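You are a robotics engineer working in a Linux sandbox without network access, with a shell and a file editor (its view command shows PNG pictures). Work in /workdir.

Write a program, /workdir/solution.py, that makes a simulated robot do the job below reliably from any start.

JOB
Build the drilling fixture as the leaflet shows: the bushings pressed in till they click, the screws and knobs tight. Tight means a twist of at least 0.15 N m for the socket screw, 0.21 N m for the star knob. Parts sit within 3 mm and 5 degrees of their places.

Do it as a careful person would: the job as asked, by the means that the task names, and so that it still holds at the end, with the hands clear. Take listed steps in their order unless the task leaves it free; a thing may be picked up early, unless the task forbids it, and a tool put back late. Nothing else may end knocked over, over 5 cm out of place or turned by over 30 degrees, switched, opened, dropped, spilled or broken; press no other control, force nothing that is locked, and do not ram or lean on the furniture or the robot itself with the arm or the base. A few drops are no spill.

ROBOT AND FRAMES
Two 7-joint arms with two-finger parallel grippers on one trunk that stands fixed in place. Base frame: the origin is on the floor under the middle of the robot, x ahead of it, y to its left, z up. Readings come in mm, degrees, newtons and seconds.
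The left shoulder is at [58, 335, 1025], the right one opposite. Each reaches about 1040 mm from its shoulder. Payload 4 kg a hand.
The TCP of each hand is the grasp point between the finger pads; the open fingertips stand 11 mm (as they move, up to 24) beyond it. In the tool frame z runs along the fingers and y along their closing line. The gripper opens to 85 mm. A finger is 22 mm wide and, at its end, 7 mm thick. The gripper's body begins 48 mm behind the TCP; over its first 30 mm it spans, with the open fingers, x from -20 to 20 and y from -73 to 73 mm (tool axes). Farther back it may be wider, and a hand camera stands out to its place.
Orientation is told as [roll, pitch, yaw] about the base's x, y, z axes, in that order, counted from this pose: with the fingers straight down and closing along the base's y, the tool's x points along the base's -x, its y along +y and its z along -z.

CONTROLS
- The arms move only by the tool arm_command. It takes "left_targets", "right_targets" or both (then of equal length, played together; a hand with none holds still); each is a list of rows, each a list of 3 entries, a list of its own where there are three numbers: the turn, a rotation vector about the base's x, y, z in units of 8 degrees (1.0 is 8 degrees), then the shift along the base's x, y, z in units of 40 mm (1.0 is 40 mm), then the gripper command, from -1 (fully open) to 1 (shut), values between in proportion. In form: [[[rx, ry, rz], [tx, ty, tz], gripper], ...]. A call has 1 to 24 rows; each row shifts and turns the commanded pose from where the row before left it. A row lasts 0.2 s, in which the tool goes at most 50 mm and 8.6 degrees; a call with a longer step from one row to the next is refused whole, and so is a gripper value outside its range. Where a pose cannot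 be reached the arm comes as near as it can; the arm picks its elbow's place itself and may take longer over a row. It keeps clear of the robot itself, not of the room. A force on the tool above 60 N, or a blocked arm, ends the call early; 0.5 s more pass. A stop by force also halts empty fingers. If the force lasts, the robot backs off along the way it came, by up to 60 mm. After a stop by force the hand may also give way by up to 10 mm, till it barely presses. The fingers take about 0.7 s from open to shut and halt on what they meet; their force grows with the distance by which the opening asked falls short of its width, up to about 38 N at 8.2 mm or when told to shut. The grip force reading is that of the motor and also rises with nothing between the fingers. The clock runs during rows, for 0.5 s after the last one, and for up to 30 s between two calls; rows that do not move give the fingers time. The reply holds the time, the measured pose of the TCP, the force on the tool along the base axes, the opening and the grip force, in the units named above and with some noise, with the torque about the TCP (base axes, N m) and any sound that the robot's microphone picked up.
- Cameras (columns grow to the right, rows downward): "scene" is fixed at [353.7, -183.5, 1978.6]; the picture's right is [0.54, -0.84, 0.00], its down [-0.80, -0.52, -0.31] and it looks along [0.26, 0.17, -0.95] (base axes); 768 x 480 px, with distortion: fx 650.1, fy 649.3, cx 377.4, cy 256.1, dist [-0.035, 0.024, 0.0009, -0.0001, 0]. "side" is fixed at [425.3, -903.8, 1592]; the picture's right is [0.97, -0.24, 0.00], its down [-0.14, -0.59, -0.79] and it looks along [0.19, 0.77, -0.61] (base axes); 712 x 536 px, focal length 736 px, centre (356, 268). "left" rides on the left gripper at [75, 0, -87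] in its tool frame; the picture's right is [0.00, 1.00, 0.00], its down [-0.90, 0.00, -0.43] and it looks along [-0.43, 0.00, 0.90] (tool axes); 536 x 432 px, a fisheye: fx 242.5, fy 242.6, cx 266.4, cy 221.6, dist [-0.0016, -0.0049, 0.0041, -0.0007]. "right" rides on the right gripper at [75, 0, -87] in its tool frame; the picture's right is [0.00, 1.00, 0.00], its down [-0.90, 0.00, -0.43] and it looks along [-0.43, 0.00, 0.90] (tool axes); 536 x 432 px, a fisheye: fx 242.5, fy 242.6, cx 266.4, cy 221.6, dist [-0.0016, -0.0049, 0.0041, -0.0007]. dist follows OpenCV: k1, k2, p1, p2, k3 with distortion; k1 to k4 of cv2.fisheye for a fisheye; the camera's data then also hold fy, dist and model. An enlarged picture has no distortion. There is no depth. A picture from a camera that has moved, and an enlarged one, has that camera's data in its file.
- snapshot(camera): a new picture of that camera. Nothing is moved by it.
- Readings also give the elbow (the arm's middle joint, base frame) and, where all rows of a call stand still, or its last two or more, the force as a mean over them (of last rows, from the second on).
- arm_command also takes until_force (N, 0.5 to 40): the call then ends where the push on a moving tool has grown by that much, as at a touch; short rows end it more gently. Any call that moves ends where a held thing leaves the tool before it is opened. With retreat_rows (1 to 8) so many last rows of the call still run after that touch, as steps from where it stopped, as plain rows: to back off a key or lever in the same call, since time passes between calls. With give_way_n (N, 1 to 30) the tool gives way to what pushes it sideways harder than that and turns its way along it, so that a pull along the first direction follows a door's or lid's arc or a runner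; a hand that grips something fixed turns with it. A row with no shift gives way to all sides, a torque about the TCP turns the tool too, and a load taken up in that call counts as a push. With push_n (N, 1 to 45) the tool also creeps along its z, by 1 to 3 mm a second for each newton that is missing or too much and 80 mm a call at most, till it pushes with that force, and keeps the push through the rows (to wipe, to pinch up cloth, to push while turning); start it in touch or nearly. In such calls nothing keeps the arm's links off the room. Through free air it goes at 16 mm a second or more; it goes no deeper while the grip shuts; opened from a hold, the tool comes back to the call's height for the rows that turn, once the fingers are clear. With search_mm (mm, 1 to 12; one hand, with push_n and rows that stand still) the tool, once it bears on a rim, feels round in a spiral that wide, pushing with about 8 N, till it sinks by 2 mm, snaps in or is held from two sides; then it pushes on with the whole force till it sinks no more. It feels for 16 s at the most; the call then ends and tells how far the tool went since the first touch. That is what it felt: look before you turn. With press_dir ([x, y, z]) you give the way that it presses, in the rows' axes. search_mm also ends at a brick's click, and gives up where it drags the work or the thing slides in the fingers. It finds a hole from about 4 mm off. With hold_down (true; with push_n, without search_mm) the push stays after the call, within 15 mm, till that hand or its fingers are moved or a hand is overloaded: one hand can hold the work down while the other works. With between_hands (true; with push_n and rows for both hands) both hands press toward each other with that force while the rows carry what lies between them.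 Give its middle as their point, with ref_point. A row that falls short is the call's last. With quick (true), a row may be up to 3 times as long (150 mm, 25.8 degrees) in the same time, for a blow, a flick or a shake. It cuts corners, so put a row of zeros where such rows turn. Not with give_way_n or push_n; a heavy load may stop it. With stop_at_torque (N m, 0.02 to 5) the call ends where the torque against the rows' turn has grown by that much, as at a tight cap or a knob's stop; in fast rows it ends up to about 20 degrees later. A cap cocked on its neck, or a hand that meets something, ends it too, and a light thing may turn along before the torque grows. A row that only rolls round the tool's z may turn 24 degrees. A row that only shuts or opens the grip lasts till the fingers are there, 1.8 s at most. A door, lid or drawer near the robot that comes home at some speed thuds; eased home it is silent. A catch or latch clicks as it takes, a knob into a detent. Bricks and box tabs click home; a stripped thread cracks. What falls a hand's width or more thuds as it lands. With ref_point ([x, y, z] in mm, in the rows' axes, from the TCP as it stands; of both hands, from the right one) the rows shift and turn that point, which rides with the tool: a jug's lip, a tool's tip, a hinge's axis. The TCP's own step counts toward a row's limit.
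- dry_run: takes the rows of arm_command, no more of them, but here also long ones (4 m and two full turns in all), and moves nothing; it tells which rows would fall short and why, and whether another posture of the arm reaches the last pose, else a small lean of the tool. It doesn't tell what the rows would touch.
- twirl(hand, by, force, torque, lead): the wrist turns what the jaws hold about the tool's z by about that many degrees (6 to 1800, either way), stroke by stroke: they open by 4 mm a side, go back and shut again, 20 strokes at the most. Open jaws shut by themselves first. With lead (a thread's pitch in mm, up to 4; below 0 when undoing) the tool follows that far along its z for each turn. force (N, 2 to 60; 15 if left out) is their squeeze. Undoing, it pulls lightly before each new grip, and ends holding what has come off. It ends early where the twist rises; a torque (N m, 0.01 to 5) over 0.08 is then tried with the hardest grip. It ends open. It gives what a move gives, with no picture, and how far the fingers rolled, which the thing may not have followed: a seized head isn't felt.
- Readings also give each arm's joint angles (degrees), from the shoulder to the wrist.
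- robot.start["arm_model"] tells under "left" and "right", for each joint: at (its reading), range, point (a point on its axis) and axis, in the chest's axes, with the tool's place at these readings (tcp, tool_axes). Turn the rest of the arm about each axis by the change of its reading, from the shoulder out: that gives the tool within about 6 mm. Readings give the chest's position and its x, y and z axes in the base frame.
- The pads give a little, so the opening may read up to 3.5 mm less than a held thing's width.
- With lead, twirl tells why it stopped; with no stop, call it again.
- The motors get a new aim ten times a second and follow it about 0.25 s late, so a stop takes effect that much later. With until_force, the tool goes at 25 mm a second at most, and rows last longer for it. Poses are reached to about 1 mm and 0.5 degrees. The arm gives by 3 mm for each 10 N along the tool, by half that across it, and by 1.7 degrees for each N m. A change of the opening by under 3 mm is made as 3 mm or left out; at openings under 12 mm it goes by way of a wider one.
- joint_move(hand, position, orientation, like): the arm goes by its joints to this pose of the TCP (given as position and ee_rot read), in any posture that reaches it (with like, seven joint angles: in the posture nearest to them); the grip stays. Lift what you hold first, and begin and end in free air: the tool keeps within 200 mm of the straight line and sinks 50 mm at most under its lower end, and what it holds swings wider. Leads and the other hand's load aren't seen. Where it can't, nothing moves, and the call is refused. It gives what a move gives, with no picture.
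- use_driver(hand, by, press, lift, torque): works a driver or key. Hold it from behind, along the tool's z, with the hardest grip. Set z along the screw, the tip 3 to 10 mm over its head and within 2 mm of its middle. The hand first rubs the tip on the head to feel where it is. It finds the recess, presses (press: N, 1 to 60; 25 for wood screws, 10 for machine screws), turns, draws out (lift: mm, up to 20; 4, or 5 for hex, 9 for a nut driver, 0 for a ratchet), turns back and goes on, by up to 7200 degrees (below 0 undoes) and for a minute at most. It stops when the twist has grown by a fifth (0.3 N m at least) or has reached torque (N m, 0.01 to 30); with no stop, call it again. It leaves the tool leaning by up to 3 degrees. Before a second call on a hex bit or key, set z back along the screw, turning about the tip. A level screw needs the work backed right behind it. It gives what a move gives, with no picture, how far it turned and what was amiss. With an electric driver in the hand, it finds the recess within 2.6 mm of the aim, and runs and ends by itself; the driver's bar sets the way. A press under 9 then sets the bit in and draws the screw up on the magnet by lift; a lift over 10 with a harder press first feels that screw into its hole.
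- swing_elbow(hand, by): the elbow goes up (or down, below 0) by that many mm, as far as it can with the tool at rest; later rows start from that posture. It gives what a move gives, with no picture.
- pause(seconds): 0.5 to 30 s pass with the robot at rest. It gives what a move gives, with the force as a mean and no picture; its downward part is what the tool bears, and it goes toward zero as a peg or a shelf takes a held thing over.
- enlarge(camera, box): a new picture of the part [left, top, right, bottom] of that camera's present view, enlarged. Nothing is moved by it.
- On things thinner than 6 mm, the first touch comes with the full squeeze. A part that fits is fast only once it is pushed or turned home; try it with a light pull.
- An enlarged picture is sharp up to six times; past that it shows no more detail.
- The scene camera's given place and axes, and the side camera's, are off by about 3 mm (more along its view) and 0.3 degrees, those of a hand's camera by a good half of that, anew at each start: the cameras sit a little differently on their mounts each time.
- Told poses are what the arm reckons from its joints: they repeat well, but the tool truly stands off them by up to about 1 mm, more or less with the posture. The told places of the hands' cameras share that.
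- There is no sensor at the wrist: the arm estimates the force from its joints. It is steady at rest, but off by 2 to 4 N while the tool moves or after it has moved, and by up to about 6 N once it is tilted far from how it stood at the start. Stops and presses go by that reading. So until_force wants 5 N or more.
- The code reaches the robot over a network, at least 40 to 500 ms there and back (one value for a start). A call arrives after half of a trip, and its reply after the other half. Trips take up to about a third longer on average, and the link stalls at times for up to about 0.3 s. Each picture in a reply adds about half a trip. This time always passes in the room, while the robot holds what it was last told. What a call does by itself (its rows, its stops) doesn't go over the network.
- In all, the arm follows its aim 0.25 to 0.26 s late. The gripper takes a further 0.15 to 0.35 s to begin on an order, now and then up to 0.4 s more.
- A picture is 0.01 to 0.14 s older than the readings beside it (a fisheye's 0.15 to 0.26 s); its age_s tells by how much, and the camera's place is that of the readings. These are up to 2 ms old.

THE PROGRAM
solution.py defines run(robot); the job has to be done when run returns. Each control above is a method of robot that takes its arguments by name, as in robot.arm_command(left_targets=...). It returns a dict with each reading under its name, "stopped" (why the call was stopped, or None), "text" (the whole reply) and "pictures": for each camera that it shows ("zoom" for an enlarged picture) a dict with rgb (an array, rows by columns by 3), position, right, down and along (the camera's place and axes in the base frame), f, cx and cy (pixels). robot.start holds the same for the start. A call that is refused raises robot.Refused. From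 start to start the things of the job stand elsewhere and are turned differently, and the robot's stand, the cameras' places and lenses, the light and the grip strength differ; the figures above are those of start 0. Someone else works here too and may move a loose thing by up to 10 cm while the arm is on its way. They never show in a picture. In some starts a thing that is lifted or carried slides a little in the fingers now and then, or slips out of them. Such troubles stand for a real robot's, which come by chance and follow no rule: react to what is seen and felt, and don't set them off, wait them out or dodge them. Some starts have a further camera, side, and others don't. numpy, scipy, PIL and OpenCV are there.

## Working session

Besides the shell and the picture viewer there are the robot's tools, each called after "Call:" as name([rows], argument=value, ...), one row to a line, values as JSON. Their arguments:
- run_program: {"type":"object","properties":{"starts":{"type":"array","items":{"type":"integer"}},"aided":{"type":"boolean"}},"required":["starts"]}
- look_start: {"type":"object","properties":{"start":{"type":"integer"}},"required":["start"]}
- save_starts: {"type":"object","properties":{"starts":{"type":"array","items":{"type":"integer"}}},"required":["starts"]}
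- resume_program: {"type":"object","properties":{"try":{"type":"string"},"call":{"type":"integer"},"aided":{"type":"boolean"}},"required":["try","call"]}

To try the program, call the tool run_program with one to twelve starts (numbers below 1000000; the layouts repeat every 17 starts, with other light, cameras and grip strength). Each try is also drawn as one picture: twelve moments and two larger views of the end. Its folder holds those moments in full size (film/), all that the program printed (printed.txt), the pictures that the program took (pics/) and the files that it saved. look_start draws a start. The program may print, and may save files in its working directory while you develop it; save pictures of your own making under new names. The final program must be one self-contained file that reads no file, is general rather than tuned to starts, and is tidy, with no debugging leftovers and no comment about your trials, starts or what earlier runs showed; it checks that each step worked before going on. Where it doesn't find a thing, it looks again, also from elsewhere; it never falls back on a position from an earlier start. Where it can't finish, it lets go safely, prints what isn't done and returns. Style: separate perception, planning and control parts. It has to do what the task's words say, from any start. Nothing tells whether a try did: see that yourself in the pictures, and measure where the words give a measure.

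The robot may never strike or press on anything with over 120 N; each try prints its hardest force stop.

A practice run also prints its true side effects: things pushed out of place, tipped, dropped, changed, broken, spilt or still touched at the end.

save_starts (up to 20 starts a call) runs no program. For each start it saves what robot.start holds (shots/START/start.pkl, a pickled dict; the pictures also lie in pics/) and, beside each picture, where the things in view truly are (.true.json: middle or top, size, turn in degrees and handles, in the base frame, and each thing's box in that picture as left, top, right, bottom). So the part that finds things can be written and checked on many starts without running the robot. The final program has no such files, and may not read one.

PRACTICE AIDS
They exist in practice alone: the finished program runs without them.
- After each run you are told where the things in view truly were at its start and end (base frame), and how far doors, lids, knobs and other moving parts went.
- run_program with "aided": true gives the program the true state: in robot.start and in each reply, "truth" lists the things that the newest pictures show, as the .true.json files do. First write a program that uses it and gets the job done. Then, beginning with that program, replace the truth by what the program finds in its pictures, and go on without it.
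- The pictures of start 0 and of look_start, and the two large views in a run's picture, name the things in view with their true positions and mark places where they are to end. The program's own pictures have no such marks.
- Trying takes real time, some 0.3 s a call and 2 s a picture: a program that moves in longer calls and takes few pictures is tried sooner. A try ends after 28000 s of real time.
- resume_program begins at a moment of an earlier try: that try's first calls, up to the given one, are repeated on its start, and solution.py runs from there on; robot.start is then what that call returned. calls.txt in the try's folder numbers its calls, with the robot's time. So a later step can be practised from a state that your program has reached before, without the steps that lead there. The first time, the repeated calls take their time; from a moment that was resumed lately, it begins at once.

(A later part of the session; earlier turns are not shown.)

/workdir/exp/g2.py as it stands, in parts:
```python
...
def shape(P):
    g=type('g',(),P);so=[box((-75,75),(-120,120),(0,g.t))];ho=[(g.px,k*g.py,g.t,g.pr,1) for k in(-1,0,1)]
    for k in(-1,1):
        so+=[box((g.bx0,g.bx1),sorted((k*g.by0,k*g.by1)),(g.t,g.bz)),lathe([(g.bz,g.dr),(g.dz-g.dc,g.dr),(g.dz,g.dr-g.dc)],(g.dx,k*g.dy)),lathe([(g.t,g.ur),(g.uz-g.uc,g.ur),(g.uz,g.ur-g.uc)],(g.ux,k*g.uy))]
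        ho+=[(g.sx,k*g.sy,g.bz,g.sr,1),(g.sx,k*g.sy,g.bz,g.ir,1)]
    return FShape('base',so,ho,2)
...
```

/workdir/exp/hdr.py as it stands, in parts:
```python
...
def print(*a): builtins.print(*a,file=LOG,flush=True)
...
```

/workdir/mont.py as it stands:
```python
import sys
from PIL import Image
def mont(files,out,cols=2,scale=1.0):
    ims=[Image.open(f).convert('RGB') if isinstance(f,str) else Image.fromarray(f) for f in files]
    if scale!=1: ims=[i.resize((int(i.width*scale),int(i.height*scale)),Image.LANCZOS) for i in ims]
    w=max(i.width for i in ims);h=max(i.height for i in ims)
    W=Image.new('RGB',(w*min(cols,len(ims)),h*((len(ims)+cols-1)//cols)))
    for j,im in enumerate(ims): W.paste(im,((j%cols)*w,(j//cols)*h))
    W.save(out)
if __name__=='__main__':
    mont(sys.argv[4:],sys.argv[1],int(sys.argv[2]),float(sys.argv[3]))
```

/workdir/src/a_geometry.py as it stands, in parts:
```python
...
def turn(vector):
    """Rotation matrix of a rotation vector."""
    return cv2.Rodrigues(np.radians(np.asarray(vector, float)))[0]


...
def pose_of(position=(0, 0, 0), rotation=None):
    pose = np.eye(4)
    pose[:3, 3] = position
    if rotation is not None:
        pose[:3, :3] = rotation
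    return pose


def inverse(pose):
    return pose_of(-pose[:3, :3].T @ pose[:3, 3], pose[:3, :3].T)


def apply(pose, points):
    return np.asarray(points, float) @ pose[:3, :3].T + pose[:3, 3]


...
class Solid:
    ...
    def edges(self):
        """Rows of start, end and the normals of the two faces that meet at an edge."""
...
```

View /tmp/l.png

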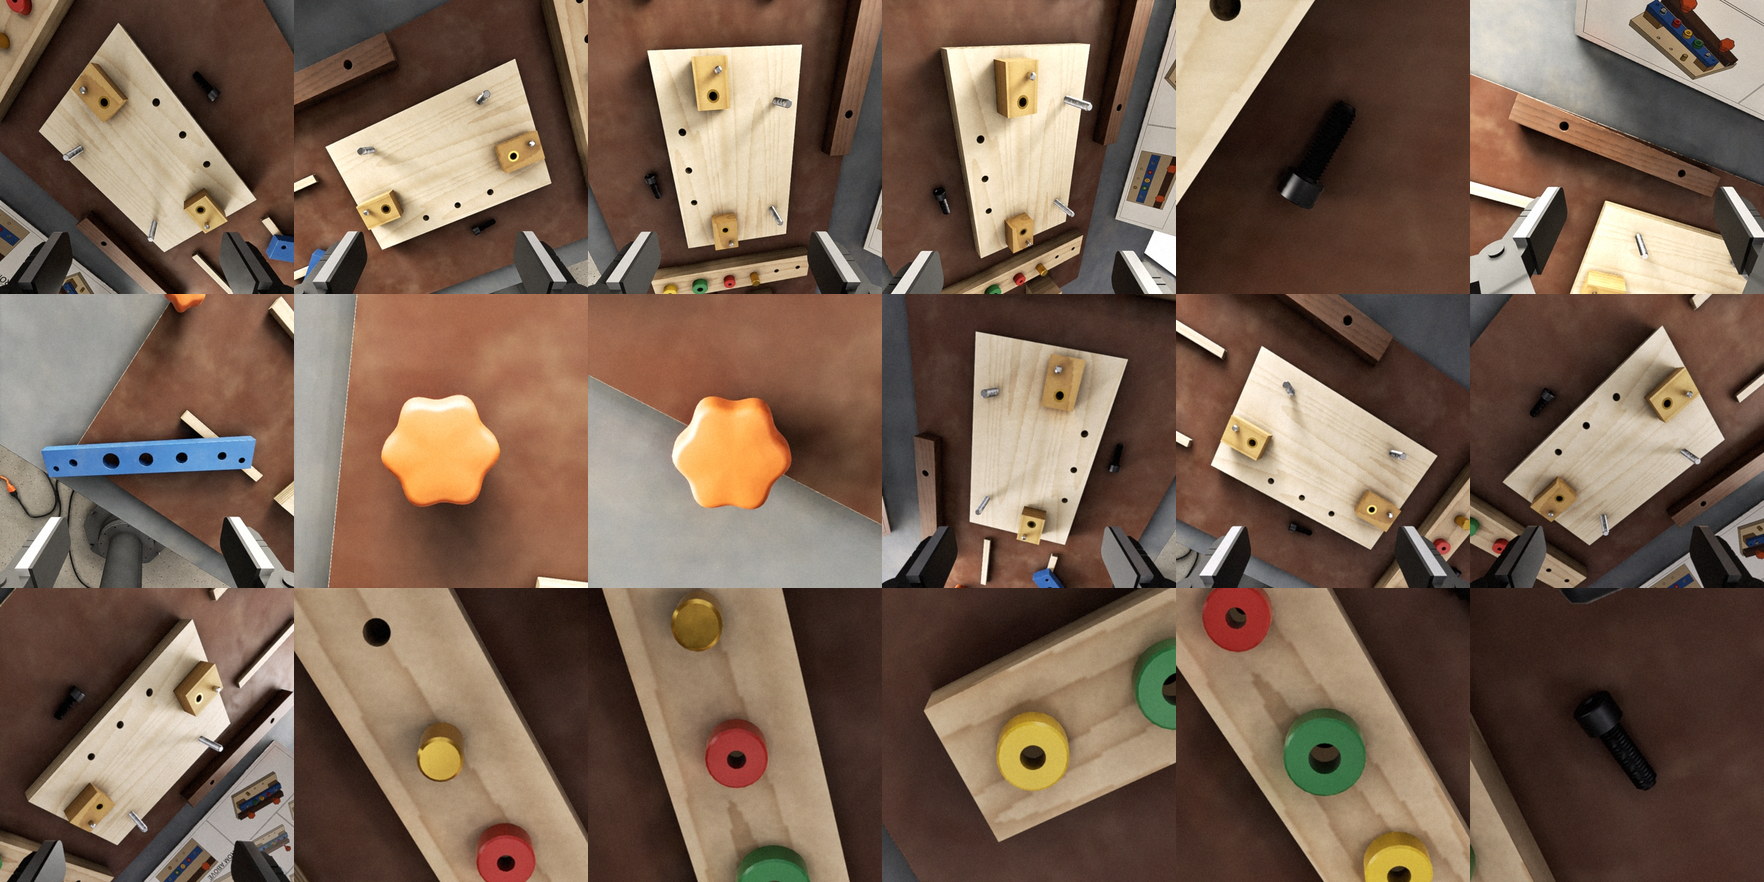

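View /tmp/p.png

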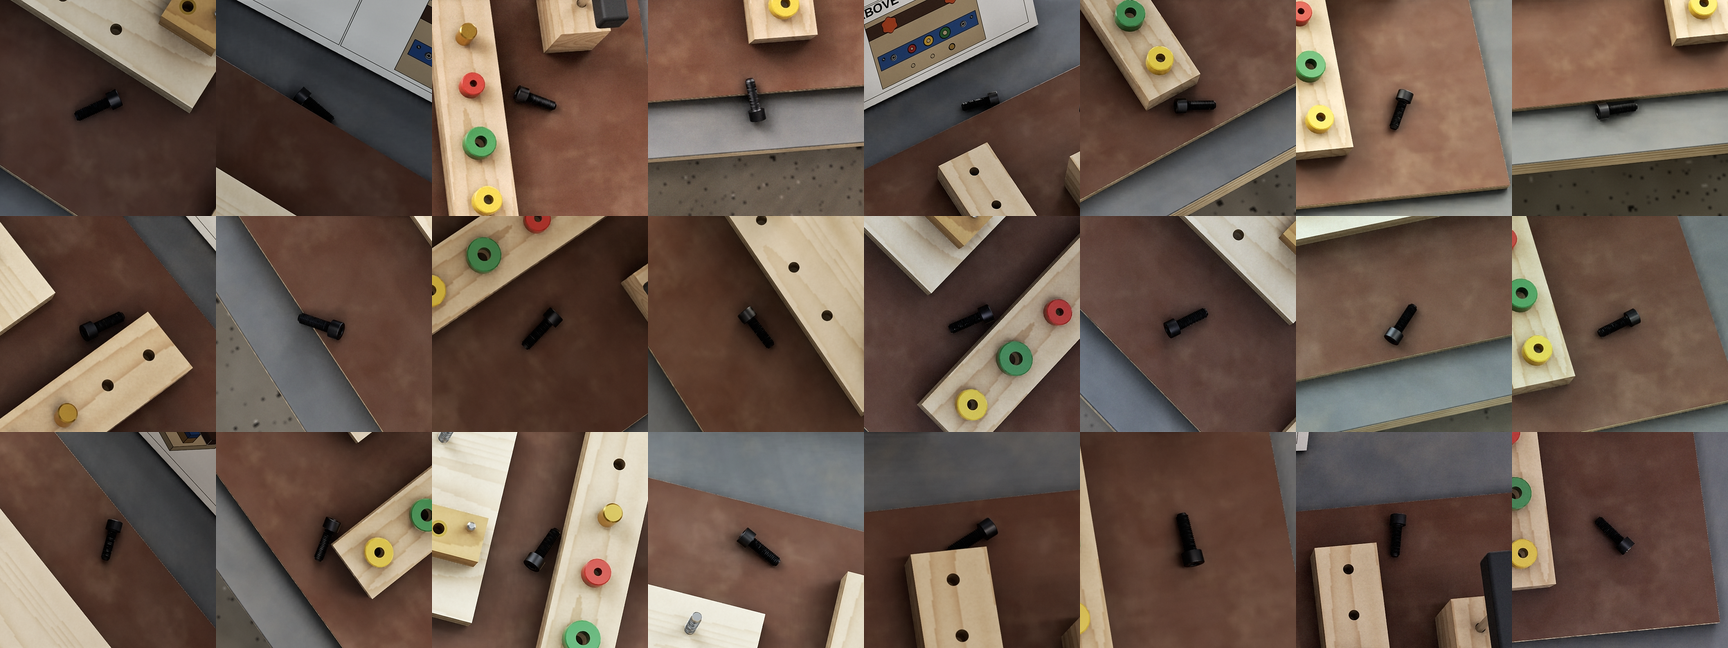

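```bash
cd /workdir
cat > /tmp/v.py <<'E'
import pickle,cv2,glob,sys,json,numpy as np
from collections import defaultdict
D=defaultdict(list);seen={}
for s in (0,1,3,5,6,7,8,10,12,14,15,16):
    S=pickle.load(open(f'runs/009_start{s}/shots.pkl','rb'))
    for x in S:
        for t in x['truth'] or []:
            if not any(k in t['name'] for k in('bridge','fence','screw','knob','bushing','stop pin')): seen.setdefault((s,t['name']),t)
    Y=[t for t in S[0]['truth'] if 'red' in t['name']][0]['centre'][1]+195
    for x in S[1:]:
        im=cv2.imdecode(x['rgb'],1);hsv=cv2.cvtColor(cv2.GaussianBlur(im,(0,0),1).astype(np.float32)/255,cv2.COLOR_RGB2HSV)
        items=[]
        for t in S[0]['truth']:
            c=np.array(t['centre'],float);n=t['name']
            if 'screw' not in n and t['tilt']<30: c[2]+=t['size'][2]/2
            if 'drill' in n: c[0]+=7.5
            if 'bridge' in n: a=np.radians(t['yaw']);c[:2]+=19*np.array([np.cos(a),np.sin(a)])
            items.append((n,c))
        items+=[('base',np.array([740,Y,767])),('block',np.array([693,Y+100,789])),('board',np.array([860,Y-325,749])),('board',np.array([560,Y-335,749])),('board',np.array([715,Y+300,749])),('table',np.array([700,Y-450,740])),('rack',np.array([804,Y-180,771]))]
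        for n,c in items:
            d=c-x['position'];z=d@x['along']
            if z<=0: continue
            u=int(x['f']*(d@x['right'])/z+x['cx']);v=int(x['f']*(d@x['down'])/z+x['cy'])
            if 0<=u<im.shape[1] and 0<=v<im.shape[0]-(100 if x['cam']!='scene' else 0):
                h=hsv[v,u].copy();h[0]=(h[0]+60)%360-60;D[n].append(h)
np.set_printoptions(precision=2,suppress=True,linewidth=200)
for n,v in D.items():
    v=np.array(v);print(n.ljust(22),len(v),*[np.percentile(v[:,i],[1,10,50,90,99]) for i in range(3)])
for k,t in list(seen.items())[:20]: print(k,t)
print(open('shots/0/pics/000_scene.true.json').read()[:1500] if glob.glob('shots/0/pics/000_scene.true.json') else glob.glob('shots/0/pics/*'))
E
python3 /tmp/v.py
```

```text
stop pin               113 [30.69 34.22 40.34 51.   56.17] [0.32 0.43 0.67 0.72 0.77] [0.37 0.51 0.58 1.   1.  ]
socket screw           219 [-60.    0.   20.  240.  268.2] [0.   0.   0.2  0.5  0.67] [0.01 0.01 0.04 0.19 0.61]
red drill bushing      139 [ 0.    0.92  5.89 34.25 40.59] [0.16 0.28 0.62 0.71 0.94] [0.14 0.56 0.7  0.88 0.97]
yellow drill bushing   96 [31.34 34.28 47.68 53.57 57.77] [0.17 0.29 0.6  0.69 0.83] [0.21 0.58 0.81 0.92 1.  ]
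green drill bushing    125 [ 32.91  40.42 126.58 134.48 139.85] [0.21 0.32 0.46 0.5  0.52] [0.11 0.2  0.53 0.76 0.78]
board                  129 [10.91 16.45 20.38 24.82 31.49] [0.18 0.3  0.4  0.49 0.83] [0.25 0.35 0.52 0.73 0.8 ]
table                  16 [ 18.    57.   185.23 224.81 232.34] [0.01 0.01 0.06 0.11 0.15] [0.35 0.41 0.52 0.62 0.64]
bushing bridge         69 [188.16 205.   211.45 215.27 217.31] [0.16 0.44 0.63 0.7  0.73] [0.61 0.68 0.81 0.97 1.  ]
base                   160 [ 0.   33.69 38.92 52.17 82.73] [0.   0.07 0.15 0.2  0.22] [0.63 0.72 0.84 1.   1.  ]
block                  163 [28.05 36.05 40.41 44.97 56.15] [0.22 0.32 0.44 0.53 0.63] [0.5  0.63 0.8  0.96 1.  ]
fixture fence          101 [20.   21.6  23.57 26.94 28.3 ] [0.17 0.34 0.39 0.47 0.5 ] [0.38 0.45 0.6  0.75 0.91]
star knob              165 [19.31 24.03 30.66 35.09 37.05] [0.28 0.39 0.64 0.71 0.83] [0.57 0.83 0.92 1.   1.  ]
rack                   95 [30.44 31.92 35.09 42.99 48.49] [0.11 0.18 0.26 0.35 0.39] [0.61 0.67 0.76 0.92 0.97]
(0, 'hinge box') {'name': 'hinge box', 'centre': [610.0, -685.0, 748.0], 'size': [75.0, 45.0, 16.0], 'yaw': -6.0, 'tilt': 0, 'foot_top_z': [740.0, 756.0]}
(0, 'drilling fixture base') {'name': 'drilling fixture base', 'centre': [725.0, -50.0, 777.0], 'size': [240.0, 150.0, 56.0], 'yaw': -90.0, 'tilt': 0, 'foot_top_z': [749.0, 805.0]}
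(0, 'fixture parts board') {'name': 'fixture parts board', 'centre': [715.0, -50.0, 769.0], 'size': [700.0, 340.0, 59.0], 'yaw': -90.0, 'tilt': 0, 'foot_top_z': [740.0, 799.0]}
(0, 't-handle hex key') {'name': 't-handle hex key', 'centre': [760.0, -335.0, 812.0], 'size': [20.0, 76.0, 114.0], 'yaw': -90.0, 'tilt': 0, 'foot_top_z': [755.0, 869.0]}
(0, 'fixture leaflet') {'name': 'fixture leaflet', 'centre': [1035.0, -38.0, 873.0], 'size': [420.0, 193.0, 265.0], 'yaw': -87.0, 'tilt': 0, 'foot_top_z': [740.0, 1005.0]}
(1, 'drilling fixture base') {'name': 'drilling fixture base', 'centre': [725.0, -150.0, 777.0], 'size': [240.0, 150.0, 56.0], 'yaw': -90.0, 'tilt': 0, 'foot_top_z': [749.0, 805.0]}
(1, 'fixture parts board') {'name': 'fixture parts board', 'centre': [715.0, -150.0, 769.0], 'size': [700.0, 340.0, 59.0], 'yaw': -90.0, 'tilt': 0, 'foot_top_z': [740.0, 799.0]}
(1, 't-handle hex key') {'name': 't-handle hex key', 'centre': [760.0, -435.0, 812.0], 'size': [20.0, 76.0, 114.0], 'yaw': -90.0, 'tilt': 0, 'foot_top_z': [755.0, 869.0]}
(1, 'fixture leaflet') {'name': 'fixture leaflet', 'centre': [1052.0, -150.0, 873.0], 'size': [420.0, 193.0, 265.0], 'yaw': -83.0, 'tilt': 0, 'foot_top_z': [740.0, 1005.0]}
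(1, 'shelf pin box') {'name': 'shelf pin box', 'centre': [715.0, -790.0, 749.0], 'size': [60.0, 40.0, 18.0], 'yaw': 5.0, 'tilt': 0, 'foot_top_z': [740.0, 758.0]}
(1, 'hinge box') {'name': 'hinge box', 'centre': [610.0, -785.0, 748.0], 'size': [75.0, 45.0, 16.0], 'yaw': -6.0, 'tilt': 0, 'foot_top_z': [740.0, 756.0]}
(3, 'drilling fixture base') {'name': 'drilling fixture base', 'centre': [725.0, -100.0, 777.0], 'size': [240.0, 150.0, 56.0], 'yaw': -90.0, 'tilt': 0, 'foot_top_z': [749.0, 805.0]}
(3, 'fixture parts board') {'name': 'fixture parts board', 'centre': [715.0, -100.0, 769.0], 'size': [700.0, 340.0, 59.0], 'yaw': -90.0, 'tilt': 0, 'foot_top_z': [740.0, 799.0]}
(3, 't-handle hex key') {'name': 't-handle hex key', 'centre': [760.0, -385.0, 812.0], 'size': [20.0, 76.0, 114.0], 'yaw': -90.0, 'tilt': 0, 'foot_top_z': [755.0, 869.0]}
(3, 'fixture leaflet') {'name': 'fixture leaflet', 'centre': [1037.0, -224.0, 873.0], 'size': [420.0, 193.0, 265.0], 'yaw': -89.0, 'tilt': 0, 'foot_top_z': [740.0, 1005.0]}
(3, 'wooden drawer pull') {'name': 'wooden drawer pull', 'centre': [830.0, -745.0, 748.0], 'size': [96.0, 18.0, 17.0], 'yaw': -10.0, 'tilt': 0, 'foot_top_z': [740.0, 757.0]}
(3, 'shelf pin box') {'name': 'shelf pin box', 'centre': [715.0, -740.0, 749.0], 'size': [60.0, 40.0, 18.0], 'yaw': 5.0, 'tilt': 0, 'foot_top_z': [740.0, 758.0]}
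(5, 'hinge box') {'name': 'hinge box', 'centre': [610.0, -685.0, 748.0], 'size': [75.0, 45.0, 16.0], 'yaw': -6.0, 'tilt': 0, 'foot_top_z': [740.0, 756.0]}
(5, 'drilling fixture base') {'name': 'drilling fixture base', 'centre': [725.0, -50.0, 777.0], 'size': [240.0, 150.0, 56.0], 'yaw': -90.0, 'tilt': 0, 'foot_top_z': [749.0, 805.0]}
(5, 'fixture parts board') {'name': 'fixture parts board', 'centre': [715.0, -50.0, 769.0], 'size': [700.0, 340.0, 59.0], 'yaw': -90.0, 'tilt': 0, 'foot_top_z': [740.0, 799.0]}
{"time_s": 0.0, "things": [{"name": "bushing bridge", "centre": [549.0, 48.0, 756.0], "size": [224.0, 32.0, 14.0], "yaw": 86.0, "tilt": 0, "foot_top_z": [749.0, 763.0], "box": [278, 267, 379, 351]}, {"name": "fixture fence", "centre": [622.0, 346.0, 757.0], "size": [240.0, 28.0, 22.0], "yaw": 106.0, "tilt": 3, "foot_top_z": [740.0, 775.0], "box": [223, 190, 286, 223]}, {"name": "stop pin", "centre": [747.0, -245.0, 773.0], "size": [14.0, 14.0, 31.0], "yaw": -90.0, "tilt": 0, "foot_top_z": [758.0, 789.0], "box": [509, 299, 519, 308]}, {"name": "socket screw", "centre": [617.0, -113.0, 754.0], "size": [13.0, 13.0, 34.0], "yaw": -148.0, "tilt": 83, "foot_top_z": [744.0, 764.0], "box": [409, 318, 427, 330]}, {"name": "socket screw", "centre": [891.0, -53.0, 745.0], "size": [13.0, 13.0, 34.0], "yaw": -162.0, "tilt": 83, "foot_top_z": [735.0, 755.0], "box": [455, 192, 470, 206]}, {"name": "star knob", "centre": [851.0, 196.0, 762.0], "size": [31.0, 36.0, 26.0], "yaw": 81.0, "tilt": 0, "foot_top_z": [749.0, 774.0], "box": [343, 141, 360, 158]}, {"name": "star knob", "centre": [720.0, 246.0, 762.0], "size": [31.0, 36.0, 26.0], "yaw": -137.0, "tilt": 0, "foot_top_z": [749.0, 774.0], "box": [286, 177, 304, 195]}, {"name": "red drill bushing", "centre": [705.0, -245.0, 770.0], "size":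 [19.0, 19.0, 24.0], "yaw": -90.0, "tilt": 0, "foot_top_z": [758.0, 782.0], "box": [497, 316, 508, 327]}, {"name": "yellow drill bushing", "centre": [610.0, -245.0, 770.0], "size": [22.0, 22.0, 24.0], "yaw"
```

```bash
cd /workdir; cat > /tmp/v.py <<'E'
import pickle,cv2,glob,sys,json,numpy as np
sys.path.insert(0,'/workdir')
exec(open('src/a_geometry.py').read())
from mont import mont
L=[]
for s in (0,3,5,6,7,10):
    S=pickle.load(open(f'runs/009_start{s}/shots.pkl','rb'))
    t=[t for x in S for t in x['truth'] or [] if 'fixture leaflet' in t['name']][0];print(t)
    x=S[0];im=cv2.imdecode(x['rgb'],1);K=np.array([[x['f'],0,x['cx']-.5],[0,x['fy'],x['cy']-.5],[0,0,1]])
    im=cv2.undistort(im,K,x['dist'])
    P=pose_of([*t['centre'][:2],740],turn([0,0,t['yaw']+90]))
    C=pose_of(x['position'],np.stack([x['right'],x['down'],x['along']],1))
    pts=np.array([[-96.5,-210,0],[-96.5,210,0],[96.5,210,265],[96.5,-210,265]])
    c=apply(inverse(C)@P,pts);uv=(c/c[:,2:])@K.T
    im=cv2.resize(im,None,fx=2,fy=2);uv=uv[:,:2]*2+.5
    cv2.polylines(im,[uv.astype(np.int32)],True,(255,0,255),1)
    m=uv.mean(0).astype(int);y0=max(0,m[1]-260);L.append(im[y0:y0+520,m[0]-300:m[0]+300])
mont(L,'/tmp/l.png',3,1)
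E
python3 /tmp/v.py
```

```text
{'name': 'fixture leaflet', 'centre': [1035.0, -38.0, 873.0], 'size': [420.0, 193.0, 265.0], 'yaw': -87.0, 'tilt': 0, 'foot_top_z': [740.0, 1005.0]}
{'name': 'fixture leaflet', 'centre': [1037.0, -224.0, 873.0], 'size': [420.0, 193.0, 265.0], 'yaw': -89.0, 'tilt': 0, 'foot_top_z': [740.0, 1005.0]}
{'name': 'fixture leaflet', 'centre': [1050.0, 38.0, 873.0], 'size': [420.0, 193.0, 265.0], 'yaw': -89.0, 'tilt': 0, 'foot_top_z': [740.0, 1005.0]}
{'name': 'fixture leaflet', 'centre': [1022.0, -164.0, 873.0], 'size': [420.0, 193.0, 265.0], 'yaw': -89.0, 'tilt': 0, 'foot_top_z': [740.0, 1005.0]}
{'name': 'fixture leaflet', 'centre': [1065.0, 57.0, 873.0], 'size': [420.0, 193.0, 265.0], 'yaw': -89.0, 'tilt': 0, 'foot_top_z': [740.0, 1005.0]}
{'name': 'fixture leaflet', 'centre': [1050.0, -155.0, 873.0], 'size': [420.0, 193.0, 265.0], 'yaw': -83.0, 'tilt': 0, 'foot_top_z': [740.0, 1005.0]}
```

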